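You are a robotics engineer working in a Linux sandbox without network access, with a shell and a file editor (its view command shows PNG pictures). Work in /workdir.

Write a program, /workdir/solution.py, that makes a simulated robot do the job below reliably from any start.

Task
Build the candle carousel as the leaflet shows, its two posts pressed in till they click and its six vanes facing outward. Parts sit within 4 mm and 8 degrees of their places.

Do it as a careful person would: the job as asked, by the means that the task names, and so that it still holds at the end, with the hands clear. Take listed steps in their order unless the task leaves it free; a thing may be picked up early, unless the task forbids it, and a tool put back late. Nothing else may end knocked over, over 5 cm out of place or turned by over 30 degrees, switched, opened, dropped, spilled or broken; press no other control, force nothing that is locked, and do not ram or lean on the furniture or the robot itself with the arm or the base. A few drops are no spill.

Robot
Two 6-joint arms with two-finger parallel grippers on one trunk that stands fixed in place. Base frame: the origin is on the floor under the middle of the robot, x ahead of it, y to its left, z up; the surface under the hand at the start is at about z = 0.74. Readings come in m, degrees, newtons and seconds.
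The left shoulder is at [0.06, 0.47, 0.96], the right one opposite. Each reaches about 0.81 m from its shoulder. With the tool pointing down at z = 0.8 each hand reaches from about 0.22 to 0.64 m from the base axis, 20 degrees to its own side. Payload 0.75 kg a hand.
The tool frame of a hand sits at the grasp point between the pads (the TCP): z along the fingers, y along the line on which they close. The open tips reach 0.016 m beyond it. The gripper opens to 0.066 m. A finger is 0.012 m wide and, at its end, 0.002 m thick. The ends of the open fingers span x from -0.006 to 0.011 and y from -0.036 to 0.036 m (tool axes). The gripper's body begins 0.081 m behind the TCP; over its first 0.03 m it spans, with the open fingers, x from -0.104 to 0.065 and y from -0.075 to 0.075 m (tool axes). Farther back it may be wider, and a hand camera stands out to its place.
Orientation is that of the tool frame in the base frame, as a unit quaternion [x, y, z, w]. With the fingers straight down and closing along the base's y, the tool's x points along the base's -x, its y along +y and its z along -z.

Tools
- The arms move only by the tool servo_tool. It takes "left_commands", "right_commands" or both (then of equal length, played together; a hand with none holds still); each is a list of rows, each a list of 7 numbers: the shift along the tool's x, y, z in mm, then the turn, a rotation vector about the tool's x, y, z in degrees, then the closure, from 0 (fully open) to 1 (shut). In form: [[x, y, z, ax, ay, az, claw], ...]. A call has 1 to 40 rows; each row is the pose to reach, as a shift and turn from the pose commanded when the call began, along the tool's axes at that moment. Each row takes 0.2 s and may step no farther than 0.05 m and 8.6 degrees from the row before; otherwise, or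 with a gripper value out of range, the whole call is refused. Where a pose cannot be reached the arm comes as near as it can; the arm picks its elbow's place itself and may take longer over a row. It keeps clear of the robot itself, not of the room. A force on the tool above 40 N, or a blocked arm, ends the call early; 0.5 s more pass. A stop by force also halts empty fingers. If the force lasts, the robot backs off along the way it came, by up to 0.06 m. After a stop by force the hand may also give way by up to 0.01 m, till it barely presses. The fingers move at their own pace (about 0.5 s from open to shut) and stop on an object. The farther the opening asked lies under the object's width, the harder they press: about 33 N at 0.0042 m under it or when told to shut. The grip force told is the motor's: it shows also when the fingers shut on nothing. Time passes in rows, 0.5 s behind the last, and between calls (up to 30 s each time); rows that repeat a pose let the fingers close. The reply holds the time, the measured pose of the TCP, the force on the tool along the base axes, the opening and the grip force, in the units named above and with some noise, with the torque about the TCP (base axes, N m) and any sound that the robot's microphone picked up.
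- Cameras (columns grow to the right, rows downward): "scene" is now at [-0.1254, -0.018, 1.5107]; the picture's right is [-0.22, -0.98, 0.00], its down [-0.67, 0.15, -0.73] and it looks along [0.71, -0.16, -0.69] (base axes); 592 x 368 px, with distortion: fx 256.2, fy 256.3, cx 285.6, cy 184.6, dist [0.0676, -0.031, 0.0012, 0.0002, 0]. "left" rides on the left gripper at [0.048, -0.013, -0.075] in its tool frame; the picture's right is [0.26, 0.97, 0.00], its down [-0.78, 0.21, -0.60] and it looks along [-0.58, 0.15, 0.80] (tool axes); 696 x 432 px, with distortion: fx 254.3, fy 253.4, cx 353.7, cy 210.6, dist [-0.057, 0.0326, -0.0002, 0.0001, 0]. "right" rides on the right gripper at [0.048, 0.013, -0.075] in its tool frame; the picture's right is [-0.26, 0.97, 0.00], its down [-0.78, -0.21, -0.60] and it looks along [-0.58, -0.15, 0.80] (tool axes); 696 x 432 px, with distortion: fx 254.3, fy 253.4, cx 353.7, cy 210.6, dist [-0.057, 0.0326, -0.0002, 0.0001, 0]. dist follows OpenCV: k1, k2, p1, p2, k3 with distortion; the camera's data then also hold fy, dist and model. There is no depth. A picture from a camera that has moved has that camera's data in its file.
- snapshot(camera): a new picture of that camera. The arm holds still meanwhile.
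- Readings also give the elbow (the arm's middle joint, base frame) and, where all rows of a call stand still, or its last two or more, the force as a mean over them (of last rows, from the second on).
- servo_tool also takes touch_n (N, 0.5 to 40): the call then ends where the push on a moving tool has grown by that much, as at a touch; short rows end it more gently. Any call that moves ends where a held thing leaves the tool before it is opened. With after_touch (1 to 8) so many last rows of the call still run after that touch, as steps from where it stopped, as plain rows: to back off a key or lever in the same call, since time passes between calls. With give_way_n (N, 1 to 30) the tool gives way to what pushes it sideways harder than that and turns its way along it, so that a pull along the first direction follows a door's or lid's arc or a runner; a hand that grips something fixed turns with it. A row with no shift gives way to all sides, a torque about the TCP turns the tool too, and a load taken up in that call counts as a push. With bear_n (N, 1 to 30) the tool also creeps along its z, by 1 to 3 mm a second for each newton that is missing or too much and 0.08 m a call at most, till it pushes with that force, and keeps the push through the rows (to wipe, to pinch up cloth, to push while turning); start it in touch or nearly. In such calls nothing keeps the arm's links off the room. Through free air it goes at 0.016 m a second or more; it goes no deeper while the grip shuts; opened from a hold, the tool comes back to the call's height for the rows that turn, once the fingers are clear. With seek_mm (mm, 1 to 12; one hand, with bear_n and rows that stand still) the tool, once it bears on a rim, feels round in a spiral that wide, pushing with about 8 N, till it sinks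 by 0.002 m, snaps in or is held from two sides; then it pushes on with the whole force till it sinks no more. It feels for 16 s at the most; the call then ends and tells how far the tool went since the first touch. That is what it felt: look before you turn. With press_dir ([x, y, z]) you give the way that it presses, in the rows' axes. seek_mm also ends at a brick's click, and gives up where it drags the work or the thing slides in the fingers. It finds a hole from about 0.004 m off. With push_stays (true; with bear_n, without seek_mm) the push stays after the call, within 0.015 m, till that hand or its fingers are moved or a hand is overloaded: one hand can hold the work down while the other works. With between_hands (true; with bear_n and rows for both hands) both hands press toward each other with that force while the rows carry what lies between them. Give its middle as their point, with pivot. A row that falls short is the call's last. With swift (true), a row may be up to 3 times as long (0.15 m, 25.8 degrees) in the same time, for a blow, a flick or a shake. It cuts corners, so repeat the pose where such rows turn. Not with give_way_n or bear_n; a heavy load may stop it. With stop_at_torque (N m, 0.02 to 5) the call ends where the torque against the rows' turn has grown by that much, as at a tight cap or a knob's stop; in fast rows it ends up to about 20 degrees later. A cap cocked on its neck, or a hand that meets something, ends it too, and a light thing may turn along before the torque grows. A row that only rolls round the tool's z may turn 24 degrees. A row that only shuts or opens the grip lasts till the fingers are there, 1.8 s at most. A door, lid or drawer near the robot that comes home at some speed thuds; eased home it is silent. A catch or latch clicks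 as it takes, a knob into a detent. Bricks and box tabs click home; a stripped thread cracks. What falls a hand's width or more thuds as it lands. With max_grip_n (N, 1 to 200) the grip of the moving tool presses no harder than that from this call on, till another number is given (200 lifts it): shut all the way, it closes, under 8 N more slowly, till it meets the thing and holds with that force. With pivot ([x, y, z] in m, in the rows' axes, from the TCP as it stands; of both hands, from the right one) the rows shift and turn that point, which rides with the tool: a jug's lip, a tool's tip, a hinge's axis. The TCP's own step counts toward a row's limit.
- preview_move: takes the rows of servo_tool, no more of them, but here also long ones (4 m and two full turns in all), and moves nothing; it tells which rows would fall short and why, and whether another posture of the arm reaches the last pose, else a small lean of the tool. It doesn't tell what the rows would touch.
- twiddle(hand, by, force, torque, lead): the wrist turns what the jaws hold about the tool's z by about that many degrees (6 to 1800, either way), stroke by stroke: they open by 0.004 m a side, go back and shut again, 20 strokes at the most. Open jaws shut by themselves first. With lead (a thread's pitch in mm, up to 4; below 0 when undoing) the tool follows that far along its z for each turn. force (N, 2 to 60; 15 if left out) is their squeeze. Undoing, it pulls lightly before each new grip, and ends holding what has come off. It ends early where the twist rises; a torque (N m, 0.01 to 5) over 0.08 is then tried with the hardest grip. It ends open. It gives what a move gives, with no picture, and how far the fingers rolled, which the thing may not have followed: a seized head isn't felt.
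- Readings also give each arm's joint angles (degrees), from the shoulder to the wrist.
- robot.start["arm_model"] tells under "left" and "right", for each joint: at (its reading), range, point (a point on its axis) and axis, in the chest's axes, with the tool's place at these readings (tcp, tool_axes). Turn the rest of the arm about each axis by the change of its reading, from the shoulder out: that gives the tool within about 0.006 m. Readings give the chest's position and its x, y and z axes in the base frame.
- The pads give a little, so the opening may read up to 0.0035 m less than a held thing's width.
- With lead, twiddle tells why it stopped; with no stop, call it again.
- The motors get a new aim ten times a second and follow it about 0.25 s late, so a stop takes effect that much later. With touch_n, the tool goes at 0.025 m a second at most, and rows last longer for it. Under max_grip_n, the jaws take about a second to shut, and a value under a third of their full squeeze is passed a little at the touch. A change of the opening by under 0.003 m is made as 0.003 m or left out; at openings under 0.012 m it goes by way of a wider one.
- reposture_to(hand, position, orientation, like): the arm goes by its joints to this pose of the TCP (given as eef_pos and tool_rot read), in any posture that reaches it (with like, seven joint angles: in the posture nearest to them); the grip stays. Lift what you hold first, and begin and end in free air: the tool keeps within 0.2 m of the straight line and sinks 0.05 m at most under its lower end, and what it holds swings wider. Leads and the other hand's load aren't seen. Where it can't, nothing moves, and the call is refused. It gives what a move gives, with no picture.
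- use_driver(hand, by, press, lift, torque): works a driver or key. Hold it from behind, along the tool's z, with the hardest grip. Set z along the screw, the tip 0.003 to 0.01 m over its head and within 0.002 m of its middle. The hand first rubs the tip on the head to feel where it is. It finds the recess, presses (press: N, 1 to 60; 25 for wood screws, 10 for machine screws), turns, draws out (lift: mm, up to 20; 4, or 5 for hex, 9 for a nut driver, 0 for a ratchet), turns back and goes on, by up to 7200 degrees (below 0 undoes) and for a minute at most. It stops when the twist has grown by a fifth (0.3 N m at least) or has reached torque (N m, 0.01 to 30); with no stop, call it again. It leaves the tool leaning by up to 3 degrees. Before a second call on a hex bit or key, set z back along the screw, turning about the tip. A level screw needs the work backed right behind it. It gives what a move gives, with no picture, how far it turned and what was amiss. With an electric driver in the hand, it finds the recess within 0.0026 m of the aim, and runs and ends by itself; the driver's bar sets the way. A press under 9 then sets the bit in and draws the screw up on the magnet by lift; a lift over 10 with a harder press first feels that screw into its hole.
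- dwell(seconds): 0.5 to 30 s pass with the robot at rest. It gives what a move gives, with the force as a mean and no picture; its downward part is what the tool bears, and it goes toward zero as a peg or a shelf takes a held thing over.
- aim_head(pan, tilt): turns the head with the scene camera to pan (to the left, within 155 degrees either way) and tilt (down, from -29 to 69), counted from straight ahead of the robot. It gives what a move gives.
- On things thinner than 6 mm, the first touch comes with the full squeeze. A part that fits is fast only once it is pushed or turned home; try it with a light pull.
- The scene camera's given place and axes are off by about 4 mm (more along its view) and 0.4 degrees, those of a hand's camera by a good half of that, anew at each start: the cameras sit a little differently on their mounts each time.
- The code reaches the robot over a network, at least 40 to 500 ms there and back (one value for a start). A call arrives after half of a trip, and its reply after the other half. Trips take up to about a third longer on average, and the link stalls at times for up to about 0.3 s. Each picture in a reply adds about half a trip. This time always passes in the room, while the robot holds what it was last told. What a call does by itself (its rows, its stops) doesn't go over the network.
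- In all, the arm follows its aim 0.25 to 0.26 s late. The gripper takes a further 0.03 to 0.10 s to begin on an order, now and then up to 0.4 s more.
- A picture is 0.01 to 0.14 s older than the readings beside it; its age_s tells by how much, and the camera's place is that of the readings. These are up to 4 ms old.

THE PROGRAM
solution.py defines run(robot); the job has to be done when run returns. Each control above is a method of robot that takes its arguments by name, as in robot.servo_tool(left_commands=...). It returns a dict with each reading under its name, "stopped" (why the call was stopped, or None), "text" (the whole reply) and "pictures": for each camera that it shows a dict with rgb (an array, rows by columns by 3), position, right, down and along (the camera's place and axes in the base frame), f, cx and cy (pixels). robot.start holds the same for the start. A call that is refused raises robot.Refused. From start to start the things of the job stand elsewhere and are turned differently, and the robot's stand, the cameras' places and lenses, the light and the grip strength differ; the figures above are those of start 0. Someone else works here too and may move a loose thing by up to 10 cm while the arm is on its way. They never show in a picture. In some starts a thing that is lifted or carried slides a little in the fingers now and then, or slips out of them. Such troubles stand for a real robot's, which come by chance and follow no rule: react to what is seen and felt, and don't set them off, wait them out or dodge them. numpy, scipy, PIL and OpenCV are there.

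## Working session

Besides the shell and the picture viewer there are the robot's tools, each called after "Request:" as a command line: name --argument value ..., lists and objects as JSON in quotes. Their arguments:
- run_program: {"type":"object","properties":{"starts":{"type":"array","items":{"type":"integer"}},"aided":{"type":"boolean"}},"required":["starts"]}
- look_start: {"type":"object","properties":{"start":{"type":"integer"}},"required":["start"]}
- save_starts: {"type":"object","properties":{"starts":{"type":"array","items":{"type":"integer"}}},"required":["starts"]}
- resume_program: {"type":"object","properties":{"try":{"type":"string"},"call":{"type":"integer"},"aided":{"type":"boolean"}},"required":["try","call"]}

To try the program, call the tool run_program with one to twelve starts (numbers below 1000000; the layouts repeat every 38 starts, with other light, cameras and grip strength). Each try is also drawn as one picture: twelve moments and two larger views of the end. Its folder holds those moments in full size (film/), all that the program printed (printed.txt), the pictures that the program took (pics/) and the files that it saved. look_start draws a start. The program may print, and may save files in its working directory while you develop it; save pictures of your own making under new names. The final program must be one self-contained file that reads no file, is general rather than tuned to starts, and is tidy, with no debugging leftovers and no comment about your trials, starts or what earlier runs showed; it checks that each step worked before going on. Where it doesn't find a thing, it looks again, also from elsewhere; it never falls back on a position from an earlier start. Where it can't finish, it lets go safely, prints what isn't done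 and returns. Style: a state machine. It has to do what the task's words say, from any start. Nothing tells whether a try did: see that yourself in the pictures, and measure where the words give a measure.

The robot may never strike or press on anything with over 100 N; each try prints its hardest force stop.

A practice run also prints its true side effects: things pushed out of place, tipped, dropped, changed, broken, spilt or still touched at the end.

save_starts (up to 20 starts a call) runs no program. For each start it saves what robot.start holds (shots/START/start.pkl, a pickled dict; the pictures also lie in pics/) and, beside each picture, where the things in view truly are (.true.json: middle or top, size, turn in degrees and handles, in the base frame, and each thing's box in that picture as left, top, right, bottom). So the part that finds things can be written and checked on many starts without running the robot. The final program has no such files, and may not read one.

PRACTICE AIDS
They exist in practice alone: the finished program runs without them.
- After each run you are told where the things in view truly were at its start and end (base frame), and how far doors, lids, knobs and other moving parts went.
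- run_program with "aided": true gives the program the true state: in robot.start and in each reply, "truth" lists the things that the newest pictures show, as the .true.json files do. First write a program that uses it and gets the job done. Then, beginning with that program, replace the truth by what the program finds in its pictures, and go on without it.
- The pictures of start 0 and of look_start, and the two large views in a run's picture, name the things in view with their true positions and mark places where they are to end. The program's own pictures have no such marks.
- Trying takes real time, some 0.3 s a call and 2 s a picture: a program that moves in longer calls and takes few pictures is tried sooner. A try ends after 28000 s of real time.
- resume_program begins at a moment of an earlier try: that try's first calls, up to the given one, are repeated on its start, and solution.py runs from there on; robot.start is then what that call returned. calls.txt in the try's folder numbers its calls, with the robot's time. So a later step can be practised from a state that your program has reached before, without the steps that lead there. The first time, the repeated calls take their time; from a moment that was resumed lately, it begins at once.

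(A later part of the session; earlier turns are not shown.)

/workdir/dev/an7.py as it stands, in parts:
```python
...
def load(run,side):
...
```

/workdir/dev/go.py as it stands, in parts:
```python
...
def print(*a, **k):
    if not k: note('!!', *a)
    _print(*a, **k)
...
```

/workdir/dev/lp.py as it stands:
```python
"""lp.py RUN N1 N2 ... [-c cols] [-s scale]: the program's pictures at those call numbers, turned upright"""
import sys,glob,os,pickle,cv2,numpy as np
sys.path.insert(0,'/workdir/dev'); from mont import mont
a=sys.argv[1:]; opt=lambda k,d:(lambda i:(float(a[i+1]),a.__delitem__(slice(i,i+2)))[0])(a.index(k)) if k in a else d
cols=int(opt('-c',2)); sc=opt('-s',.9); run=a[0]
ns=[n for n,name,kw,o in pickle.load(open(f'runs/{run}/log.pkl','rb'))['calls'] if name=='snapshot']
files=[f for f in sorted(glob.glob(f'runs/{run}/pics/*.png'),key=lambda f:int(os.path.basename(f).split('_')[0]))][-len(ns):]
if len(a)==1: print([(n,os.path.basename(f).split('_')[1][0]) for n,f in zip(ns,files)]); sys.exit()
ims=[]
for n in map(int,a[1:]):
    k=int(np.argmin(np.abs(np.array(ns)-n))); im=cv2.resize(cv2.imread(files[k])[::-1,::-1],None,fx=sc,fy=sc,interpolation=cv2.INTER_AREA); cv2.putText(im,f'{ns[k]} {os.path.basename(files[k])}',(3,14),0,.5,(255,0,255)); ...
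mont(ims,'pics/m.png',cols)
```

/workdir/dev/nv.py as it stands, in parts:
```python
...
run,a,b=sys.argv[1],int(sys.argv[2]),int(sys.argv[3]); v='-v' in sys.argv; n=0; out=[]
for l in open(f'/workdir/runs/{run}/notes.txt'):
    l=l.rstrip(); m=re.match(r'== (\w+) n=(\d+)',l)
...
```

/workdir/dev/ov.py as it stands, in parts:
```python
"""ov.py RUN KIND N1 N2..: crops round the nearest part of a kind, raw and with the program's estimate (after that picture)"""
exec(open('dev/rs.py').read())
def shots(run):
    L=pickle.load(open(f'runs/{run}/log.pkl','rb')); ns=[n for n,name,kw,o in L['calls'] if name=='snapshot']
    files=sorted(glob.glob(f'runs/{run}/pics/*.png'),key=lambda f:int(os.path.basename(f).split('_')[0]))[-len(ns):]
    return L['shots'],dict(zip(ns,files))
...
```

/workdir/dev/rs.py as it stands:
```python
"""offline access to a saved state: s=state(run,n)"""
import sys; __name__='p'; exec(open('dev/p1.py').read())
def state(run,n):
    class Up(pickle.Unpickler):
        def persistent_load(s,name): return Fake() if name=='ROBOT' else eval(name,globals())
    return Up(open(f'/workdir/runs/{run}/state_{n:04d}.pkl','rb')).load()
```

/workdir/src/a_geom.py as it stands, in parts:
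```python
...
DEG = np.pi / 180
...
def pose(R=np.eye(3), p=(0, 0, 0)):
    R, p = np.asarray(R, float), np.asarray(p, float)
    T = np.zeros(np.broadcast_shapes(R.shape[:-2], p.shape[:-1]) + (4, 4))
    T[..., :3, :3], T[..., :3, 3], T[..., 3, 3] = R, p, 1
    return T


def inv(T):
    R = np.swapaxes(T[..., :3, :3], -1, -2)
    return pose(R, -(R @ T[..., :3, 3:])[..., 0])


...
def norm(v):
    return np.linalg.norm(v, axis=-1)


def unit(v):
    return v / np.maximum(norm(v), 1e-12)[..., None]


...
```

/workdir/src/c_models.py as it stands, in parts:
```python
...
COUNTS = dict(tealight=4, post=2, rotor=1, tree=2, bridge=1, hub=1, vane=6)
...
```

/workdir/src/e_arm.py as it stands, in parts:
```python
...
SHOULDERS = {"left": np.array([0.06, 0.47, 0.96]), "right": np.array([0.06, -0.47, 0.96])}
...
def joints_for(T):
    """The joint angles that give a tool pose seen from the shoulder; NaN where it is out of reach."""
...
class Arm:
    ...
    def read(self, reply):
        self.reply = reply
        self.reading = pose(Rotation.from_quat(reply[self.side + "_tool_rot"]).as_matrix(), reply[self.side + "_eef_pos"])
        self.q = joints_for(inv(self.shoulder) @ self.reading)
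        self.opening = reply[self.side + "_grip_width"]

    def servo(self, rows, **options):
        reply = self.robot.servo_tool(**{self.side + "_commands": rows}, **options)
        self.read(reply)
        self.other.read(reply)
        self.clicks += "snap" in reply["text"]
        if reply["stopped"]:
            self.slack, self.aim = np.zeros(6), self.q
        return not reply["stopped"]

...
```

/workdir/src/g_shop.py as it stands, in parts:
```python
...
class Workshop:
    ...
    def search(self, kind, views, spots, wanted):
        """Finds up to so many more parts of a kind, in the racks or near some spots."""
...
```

View /workdir/pics/m.png

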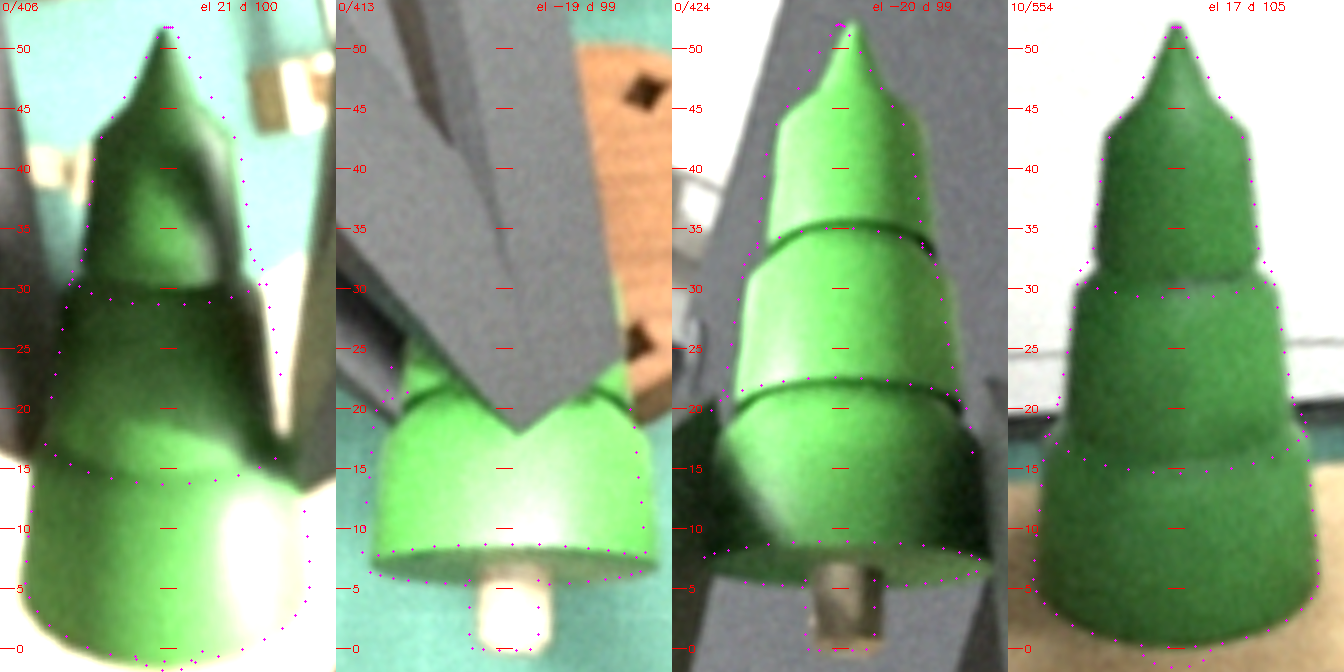

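```bash
cd /workdir; cat > dev/pk.py <<'EOF'
"""pk.py RUNGLOB: peck errors against posture"""
exec(open('dev/rs.py').read()); import re
rows=[]
for r in sorted(sum((glob.glob('runs/'+g) for g in os.environ['G'].split()),[])):
    L=pickle.load(open(r+'/log.pkl','rb'))['calls']; P=[]
    for n,name,kw,o in L:
        for side in SHOULDERS:
            c=kw.get(side+'_commands')
            if c and 8<=len(c)<=9 and c[0]==c[1] and c[2]==c[3] and not o['stopped']:
                T=pose(Rotation.from_quat(o[side+'_tool_rot']).as_matrix(),o[side+'_eef_pos']); P.append((n,joints_for(inv(pose(p=SHOULDERS[side]))@T)/DEG,T[:3,3]-SHOULDERS[side]))
    N=[]; kind=''
    for l in open(r+'/notes.txt'):
        if l.startswith('fetch'): kind=l.split()[1]
        if l.startswith('  peck'): w=l.split(); N.append((kind,int(w[1]),float(w[2]),np.array(re.search(r'\[([^\]]*)\]',l)[1].split(),float)))
    if len(N)!=len(P): print(r,len(N),len(P)); continue
    for (n,q,p),(kind,k,h,e) in zip(P,N):
        u=unit(p*[1,1,0])[:2]; rows.append((q[2],q[4],norm(p[:2]),k,h,e[:2]@u,u[0]*e[1]-u[1]*e[0],e[2],list(COUNTS).index(kind)))
R=np.array(rows); rms=lambda v:np.sqrt(np.mean(v**2)) if len(v) else np.nan
for lo,hi in ((20,44),(44,50),(50,56),(56,65),(65,80),(80,160)):
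    m=(R[:,0]>=lo)&(R[:,0]<hi); out='q3 %d-%d'%(lo,hi)
    for name,k in (('first',m&(R[:,3]==0)),('air',m&(R[:,3]>0)&(R[:,4]>0)),('touch',m&(R[:,4]<0))):
        out+=' | %s n%d rad %.1f±%.1f tan %.1f z %.1f±%.1f'%(name,k.sum(),R[k,5].mean(),R[k,5].std(),rms(R[k,6]),(R[k,7]-(R[k,4]>0)*3.5).mean(),R[k,7].std()) if k.any() else ''
    print(out)
EOF
G='027_*' OMP_NUM_THREADS=1 python dev/pk.py 2>&1 | tail -12
```

```text
runs/027_start0 128 127
runs/027_start10 58 55
runs/027_start31 94 91
q3 20-44
q3 44-50 | first n1 rad 0.9±0.0 tan 0.1 z 1.0±0.0 | touch n3 rad 2.5±2.1 tan 1.8 z -0.5±1.0
q3 50-56 | first n2 rad -1.8±0.3 tan 0.3 z -2.0±0.1 | air n2 rad 0.0±1.0 tan 0.2 z 0.8±0.4 | touch n8 rad -0.2±1.4 tan 0.7 z -1.3±2.2
q3 56-65 | first n9 rad -1.3±1.2 tan 1.4 z -0.8±1.9 | air n8 rad -0.8±1.2 tan 1.0 z -1.2±1.3 | touch n19 rad 0.3±2.5 tan 1.2 z -0.8±1.8
q3 65-80 | first n6 rad -0.2±1.1 tan 0.7 z -0.2±1.7 | air n4 rad -1.3±1.6 tan 0.9 z -1.7±1.8 | touch n8 rad 0.1±1.0 tan 0.7 z -2.4±1.3
q3 80-160 | first n1 rad -2.2±0.0 tan 0.7 z 0.5±0.0 | air n1 rad 0.3±0.0 tan 0.6 z -0.7±0.0 | touch n1 rad -1.5±0.0 tan 0.3 z -1.8±0.0
```

```bash
cd /workdir; python dev/nv.py 027_start31 40 9999 | cut -c1-900; echo; python dev/nv.py 027_start19 330 9999 | cut -c1-700
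```

```text
#43 fetch: |fetch tealight left [0.3 1.1 0.3 0.5 0.3 inf 0.4 inf] [-137.6 75.2 -0.5] [0 0 9] [0 0 -1] [0 0 -1] closed 37mm holds 0.71 37mm [-0.15 0 8.3] [0 0 -1] | above left [-0.2 0.4 0] p[-0.1 -0.6 4.5]^ p[0.3 0.9 -2.2] coax[1.1 -0.6 -5.3] | rests[-57.3 40.7 11.9] m 0.8 35  base[0.1 0.1 0.2 0 0 -0.3] | seated tealight [0.5 -0.4 -0.3 -0.5 0.5 0.1]
#69 fetch: |fetch tealight left [0.8 1.1 1.1 inf 0.8 inf] [171.9 360.3 -3.3] [0.1 -0.1 9] [0.1 -0.1 -1] [0.1 -0.3 -1] closed 37mm holds 0.60 37mm [0.57 -0.48 10.8] [0.15 -0.09 -0.98] | above left [0.1 0.2 0] p[-1.5 0.8 0.7]^ p[-0.4 0.7 1.2]^ p[-0.8 0.1 -1.8] coax[-0.7 -0.5 -4.8] | rests[-58.6 -41 11.8] m 0.8 35  base[0.1 0.3 0.1 0 0 -0.3] | seated tealight [-0.3 -0.8 -0.3 -1.6 0.5 -29.6]
#99 fetch: |fetch tealight right [1.3 1.1 1.3 inf] [-139.2 156.5 -0.2] [-0.2 0.4 9.1] [-0.2 0.4 -0.9] [0.2 0.5 -0.9] closed 37mm holds 0.78 37mm [-0.85 1 9] [-0.25 0.43 -0.87] | above right [-0.3 -0.1 -0.5] p[-1.4 -0.5 3.4]^ p[0.6 -0.9 3.3]^ p[0.6 -0.2 -1.4] coax[0.9 -0.2 -4.3] | rests[58.7 39.4 12.3] m 0.8 37  base[-0.6 -0.7 0 0 0 -0.6] | seated tealight [0.6 0 0.3 0 0 -75.1]
#129 fetch: |fetch tealight left [2 inf] [-148.3 250.5 -0.2] [-0.3 0.3 9.1] [-0.3 0.3 -0.9] [-0.3 0.4 -0.9] closed 37mm holds 0.87 37mm [-0.34 0.47 9.3] [-0.36 0.37 -0.86] | above left [-0.5 -0.5 -1] p[-1.6 2.6 -0.5]^ p[0.2 0 2.9]^ p[1.2 0.7 0.3] p[2.3 -4.8 1.6] p[1.4 -2.4 1.2] p[1.9 -4 3.7] p[2.5 -2.7 2.8] p[1.1 0.6 0.2] p[1.6 -0.1 0] p[1.7 -2.8 3.8] p[-0.7 -2.1 2.5] p[-1.3 -2.1 2.8] p[0.9 0.6 -0.3] p[-0.5 -3 1.1] p[1.5 0.4 0.2] p[2 -1.6 2.4]
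!! build_in: a tealight does not find its way in
#201 mend: holds 0.82 37mm [-0.32 0.77 9.7] [-0.40 0.42 -0.82] | above left [0 -0.8 -0.8] p[0.7 0.1 2.9]^ p[1.9 -3.4 1.6] p[1.2 -2 0.1] p[-0.9 -1 -0.3] p[-0.7 -1 0.4] p[-1 -2.9 1.1] p[1.6 -2.3 2.4] p[0.8 0.1 2.6] p[0.5 0.9 0.7] p[-0.2 0.9 1.4] p[3 -2.3 3.6] p[1.3 -2.2 1.3] p[-0.8 0.4 2] p[2.8 -2.5 2.4] p[1.2 -1.7 1.6] p[0.5 -2 2.3]
!! build_in: a tealight does not find its way in
#264 mend: holds 0.82 37mm [-0.30 0.75 9.1] [-0.40 0.42 -0.82] | above left [-0.9 -1 -1.2] p[-0.3 0.7 3.8]^ p[1.1 -1.7 0.2] p[1.2 0.2 -0.7] p[0 -0.5 -0.7] p[0.3 0.9 -1.1] coax[0.9 1.4 -1.2] coax[1.3 -2.3 -0.3] p[0.2 -0.3 -0.4] p[0.7 -1.9 0.1] p[0.3 -1 1.4] p[1.6 -3.7 1] p[-0.1 0.1 -0.6] p[-0.4 0.7 -0.5] p[0.1 -0.6 -0.5] p[-0.2 -1 0.2] p[-0.1 -0.6 -0.1] p[-0.3 -0.1 -0.6] p[-0.1 -0.5 -0.3]
!! build_in: a tealight does not find its way in
#332 mend: holds 0.81 37mm [-0.31 1.1 8.3] [-0.39 0.41 -0.82] | above left [0.4 -1.4 -1.4] p[2.1 1.3 4.1]^ p[-0.1 0.8 2.5]^ p[0.7 -0.5 -0.3] p[0.7 0.3 -1] coax[0.6 0.4 -1.1] coax[1.2 -0.2 -0.6] p[0.6 0 -0.1] p[1.2 -0.1 0.5] p[2.7 -2.5 2.2] p[1 0.1 0.2] p[1.5 -0.4 1.1] p[0.5 -0.2 -0.3] p[0.1 -0.3 -0.1] p[0.2 0.9 -0.9] coax[-0.2 1 -1.1] coax[-0.1 0.9 -1.6] p[0.1 0.3 -1] coax[0.2 0.1 -1.2] coax[0 -1 -0.9] p[0.2 -0.7 -1] coax[0.4 0.1 -0.8] coax[0.4 -0.7 -0.8] p[-0.2 -0.2 -1.2] coax[0 -0.3 -1.3] coax[0.2 -0.4 -1.4] p[-0.1 1.6 -1.8] coax[-0.4 0.7 -1.7] coax[-0.6 0.7 -1.8]
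!! build_in: a tealight does not find its way in
#433 mend: holds 0.69 37mm [-1.1 1.5 5.5] [-0.44 0.45 -0.78] holds 0.74 37mm [-1.1 1.5 5.6] [-0.43 0.44 -0.78] | rests[-153.4 102.6 0.2] m 0.8 52  base[4.2 -8.4 -0.1 0 0 -4.5]
#446 fetch: |fetch tealight right [2.8 1.2] [-153.4 102.6 0.2] [-0.1 0.1 9] [-0.1 0.1 -1] [0 0.2 -1] closed 37mm holds 0.71 37mm [-0.24 -0.12 8.4] [-0.15 0.09 -0.98] | above right [3.3 -7.9 -4.6] p[-2.8 -1.7 2]^ p[-1.4 -2.1 0.3]^ p[-0.5 -0.7 -4.2] | rests[57.4 -53.1 12.2] m 0.8 37  base[2.8 -8.2 -0.1 0 0 -4.5] | seated tealight [-0.3 0.2 0.3 -2 2.8 -134.9]
#475 fetch: |fetch post left [0.1 inf 0.1 inf] [99.8 319.8 4.4] [2 -0.5 99.4] [0.3 -0.1 -0.9] [0.3 -0.1 -0.9] closed 14mm holds 0.76 14mm [3.2 -0.81 101] [0.33 -0.08 -0.94] | above right [2.7 -8.3 -4.4] p[2.9 -3 3.9]^ p[2.1 -1.5 4.5]^ p[0.7 -1.1 0.1] p[0.1 0.3 -3] push[0.5 -0.1 1.8][-0.4 -0.5 0] | rests[8.6 63.4 7.4] m 0.8 231  base[2.7 -8.3 0.2 0 0 -4.4] | seated post [0.4 -0.1 1.9 -0.2 -0.2 -30]
#516 click:
press left 0 [0.1 0 -1] b6[1.9 -1.7 -0.4]-0.7] b13[1.6 -1.6 -0.7]9.9] b20[0.7 -2.4 -0.8]18.4] | [530] servo_tool: heard: snap b26[0.6 -1.9 -2]17.5] | rests[7.8 61.9 8.7] m 0.6 116  base[1.9 -8.8 0 0 0 -4.1]
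#534 fetch: |fetch post left [1.1 inf] [100 269.9 4.4] [1 3.7 100.4] [0.2 0.6 -0.8] [0.2 0.6 -0.8] closed 14mm holds 0.68 14mm [0.89 3.5 99.3] [0.16 0.63 -0.76] | above right [1.8 -8.3 -4.3] p[-1.9 0.1 2.6]^ p[0.7 -0.2 4.1]^ p[0.3 -0.1 -0.9] coax[0.3 -0.1 -7.1] push[0.8 -0.5 1.9][-1.4 -1.2 0.4] | rests[-3.2 -80 7.4] m 0.7 233  base[1.6 -7.9 0.3 0 0 -4.5] | seated post [0.8 -0.3 1.8 0.1 0 -119.5]
#576 click:
press right 0 [0 0 -1] b6[0.7 0 0.3]-0.9] b13[-0.3 -0.9 -0.4]5.8] | [589] servo_tool: heard: snap b20[0.1 -0.6 -1.5]19] | rests[-3.2 -80.5 7.2] m 0.8 83  base[1.3 -9 0.1 0 0 -4.6]
#593 fetch: |fetch rotor left [0.7 inf] [-44.5 305.9 -0.1] [2 0.5 79.4] [0.3 0.1 -0.9] [0.3 0.1 -0.9] closed 13mm holds 0.64 13mm [2.4 0.75 78] [0.32 0.09 -0.94] | above right [1.5 -8.2 -4.8] p[2 -1.4 3.8]^ p[-0.1 0.5 3.4]^ p[0.6 0.7 -1.4] coax[0.7 -0.1 -5.6] push[0.6 -0.1 3.2][0.5 -0.2 -0.7] push[0.4 0.2 1][2 -0.1 -0.9] | rests[2.2 -8.8 4.5] m 0.6 312  base[1.4 -9 0.2 0 0 -4.6] | seated rotor [0.2 -0.8 1.2 -0.5 0.1 179.1]
#639 fetch: |fetch tree left [1.1 inf 1.1 inf] [100 165.4 10] [0.8 -0.4 32.1] [0.1 -0.1 -1] [0.1 -0.1 -1] closed 12mm holds 0.68 12mm [1.6 -1 33.7] [0.13 -0.08 -0.99] | above right [1.7 -8.7 -4.7][0.1 -0.1 -81] p[-9.2 -1 -0.2]^ p[2.5 2.8 1.1]^ p[1.2 -2.1 0.8] p[-4.5 1.8 1.3] p[-5.2 -4.6 0.9] p[-4.9 -3.5 0.9]
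!! build_in: a tree slipped from the fingers
#688 mend:
!! mend: the left arm finds no way
#691 mend:
!! mend: the left arm finds no way
#693 mend:
!! mend: the left arm finds no way
#695 mend:
#703 fetch: |fetch tree left [1.7 inf] [100.2 215.4 10.1] [-0.8 -3.1 21.2] [-0.2 -0.6 -0.8] [-0.2 -0.6 -0.8] closed 17mm holds 0.62 17mm [-1.1 -4.4 20.8] [-0.20 -0.59 -0.78] | above right [6.4 -6.3 -4.6][0.9 8.9 -91.7] p[1.5 0.1 6.4]^ p[-0.6 1.3 2.4]^ p[9 -1.8 -4.3] push[3.6 -0.9 3.5][-2 3.9 14.6] push[2.6 -1 -0.6][-2.4 4.4 14.8] | rests[4.4 -30 28.7] m 0.3 150  base[7.2 -7.3 0 0 0 -4.8]
!! build_in: a tree did not stay where it was put
#744 mend:
#749 seek:
#759 fetch: |fetch tree right [4.3 4.3] [-152.1 83 11.3] [4.3 0 34.5] [0.9 0 -0.5] [-0.2 0.5 -0.9] closed 11mm | [769] servo_tool: stopped in row 3 (right hand): the held thing left the tool; the commanded pose is now the measured one
!! fetch: the right arm was stopped: stopped in row 3 (right hand): the held thing left the tool; the commanded pose is now the measured one
#769 mend: |peak MB 323


#334 fetch: |fetch rotor left [0.9 inf] [-13 386 -10.9] [1.9 3.3 80.4] [0.3 0.6 -0.8] [-0.4 0.2 -0.9]
!! fetch: a rotor is not where it was
#338 mend:
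#342 seek:
#351 fetch: |fetch rotor left [1.2 inf] [-9 408.7 -8] [1.9 3.3 80.4] [0.3 0.6 -0.8] [-0.5 0 -0.9] closed 13mm holds 0.50 13mm [2.5 4.5 79.8] [0.32 0.56 -0.77] | above right [-4.1 3.1 -0.5] p[0.1 -1.4 5.7]^ p[0.8 0.6 3.5]^ p[0.5 -0.8 -1.4] coax[0.4 -0.3 -5.4] push[0 0 0.8][0.5 1.6 0.1] | rests[-3.9 3.2 4.1] m 0.7 308  base[-3.8 3 0.1 0 0.1 -0.7] | seated rotor [0.2 0.1 1 -1.2 -0.9 175.7]
#398 fetch: |fetch tree left [3.7 inf 3.7 inf] [100.2 215.2 6.6] [1.5 -0.9 20.3] [0.3 -0.2 -0.9] [0.3 -0.2 -0.9] |revolve rotor 60 1 right rotor 0.7 [-0.5 2 79.4] [0.3 0.1 -0.9] closed 13mm | turned 59.5 -45.7
#413 fetch: |fetch tree left [0.3 inf 0.3 inf] [100.2 215.2 6.6] [1.5 -0.9 32.3] [0.3 -0.2 -0.9] [0.3 -0.2 -0.9] | [423] servo_tool: stopped in row 1 (left hand): the force on the tool passed its limit at 40 N (the readings are from after the stop); the commanded pose is now the measured one closed 12mm holds 0.66 12mm [3 -2 34.1] [0.34 -0.20 -0.92] | above right [-3.9 3 -0.4][0.2 -0.2 -45.7] p[-1.4 1.3 1.3]^ p[-0.1 -1.3 5.6]^ p[-0.7 -0.9 -1.8] coax[-0.2 0.4 -7.8] | rests[-23.6 23.7 21.1] m 0.6 156  base[-3.9 3.1 0.1 0 0 -0.4] | seated tree [0.8 0.6 -0.9 -0.2 -1.4 45]
#452 fetch: |fetch tree left [1.4 inf] [99.8 165.3 5.5] [2.2 -1.2 32.7] [0.4 -0.2 -0.9] [0.4 -0.2 -0.9] closed 12mm holds 0.67 12mm [2.7 -1.9 35.2] [0.41 -0.24 -0.88]
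!! build_in: the left arm finds no way
#463 mend: holds 0.70 12mm [2.6 -1.9 35.2] [0.40 -0.24 -0.88]
!! build_in: the left arm finds no way
#468 mend: holds 0.72 12mm [2.4 -2 35.2] [0.39 -0.24 -0.89]
!! build_in: the left arm finds no way
#472 mend: holds 0.68 12mm [2.4 -1.9 35.2] [0.39 -0.23 -0.89]
!! build_in: the left arm finds no way
#476 mend: holds 0.67 12mm [2.7 -2 35.4] [0.38 -0.23 -0.90]
!! build_in: the left arm finds no way
#480 mend: holds 0.68 12mm [2.5 -1.9 35.1] [0.37 -0.23 -0.90]
!! build_in: the left arm finds no way
#484 mend: |peak MB 322
```

```bash
cd /workdir; python dev/lp.py 027_start31 150 290 400 650 665 722 -c 3 -s .66; python - <<'EOF'
import pickle,numpy as np
L=pickle.load(open('/workdir/runs/027_start19/log.pkl','rb'))['calls']
for n,name,kw,o in L:
    if 419<=n<=425 and name!='snapshot': print(n,len(kw['left_commands']),np.round(kw['left_commands'][-1],1),np.round(o['left_eef_pos'],4),o['left_contact_force'],o['left_grip_width'],o['left_joint angles'])
EOF
```

```text
419 3 [-1.3  3.6 12.1 -0.1 -0.3  0.2  0.4] [0.578  0.2045 0.8026] [-10.5, 4.7, 1.6] 0.0413 [27.3, 44.7, 0.0, 73.0, -0.9, 43.9, -2.3]
420 2 [-3.5 -0.6 -9.1 -0.1 -0.6  0.1  0.4] [0.5802 0.2034 0.8028] [3.4, -1.5, -1.2] 0.0413 [27.3, 44.8, 0.0, 72.9, -0.9, 43.3, -2.3]
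421 2 [ 0.1  0.   0.6 -0.   0.1  0.   0.4] [0.5801 0.2035 0.8028] [2.4, -1.8, -0.6] 0.0413 [27.3, 44.8, 0.0, 72.9, -0.9, 43.4, -2.3]
423 2 [0. 0. 0. 0. 0. 0. 1.] [0.5809 0.2043 0.8065] [-0.5, -0.1, 0.8] 0.0122 [27.3, 44.4, 0.0, 72.9, -1.1, 43.6, -2.5]
424 6 [-28.2   2.8 -55.4  -0.5  -3.3  -0.2   1. ] [0.5835 0.2034 0.8469] [-1.7, 0.9, -4.7] 0.0122 [27.3, 40.7, 0.0, 71.6, -1.3, 47.4, -1.9]
```

View /workdir/pics/m.png

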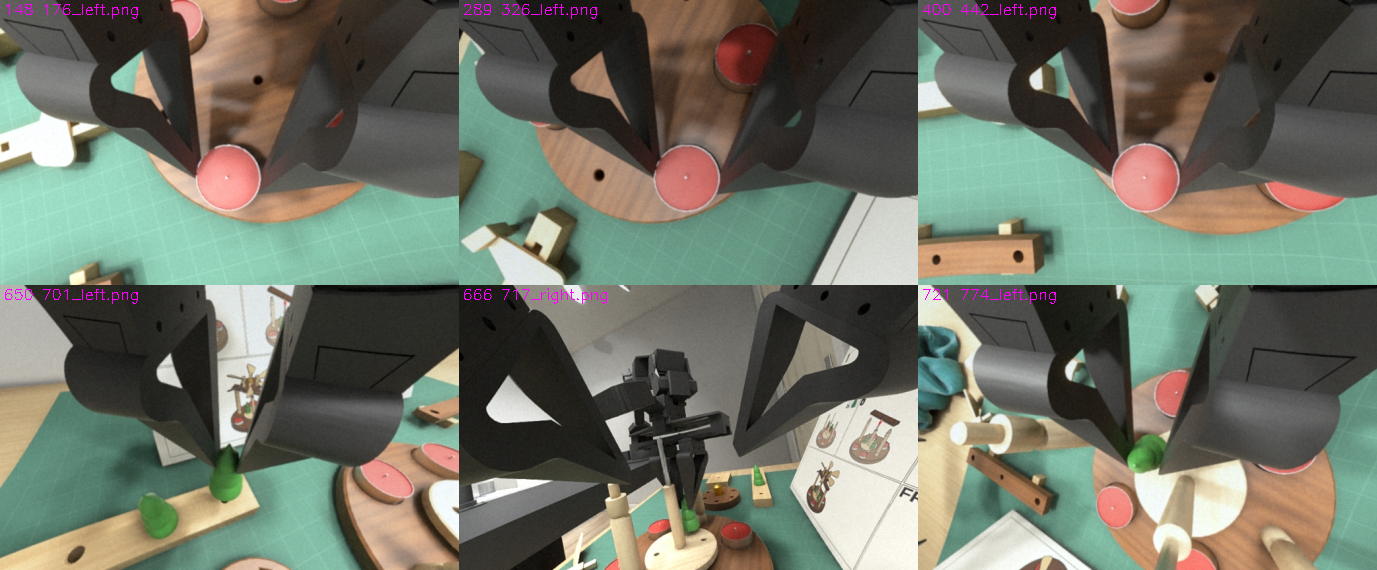

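```bash
cd /workdir; wc -l src/*
```

```text
    95 src/a_geom.py
   152 src/b_shape.py
   169 src/c_models.py
   218 src/d_view.py
   175 src/dd_find.py
   246 src/e_arm.py
   186 src/f_plan.py
   265 src/g_shop.py
   327 src/h_hands.py
   328 src/i_job.py
  2161 total
Run 026: vanes work (x-pinch direct, or handovers). inspect/align/wind_up added; next = full runs. dev/rs.py: state(run,n) offline
```

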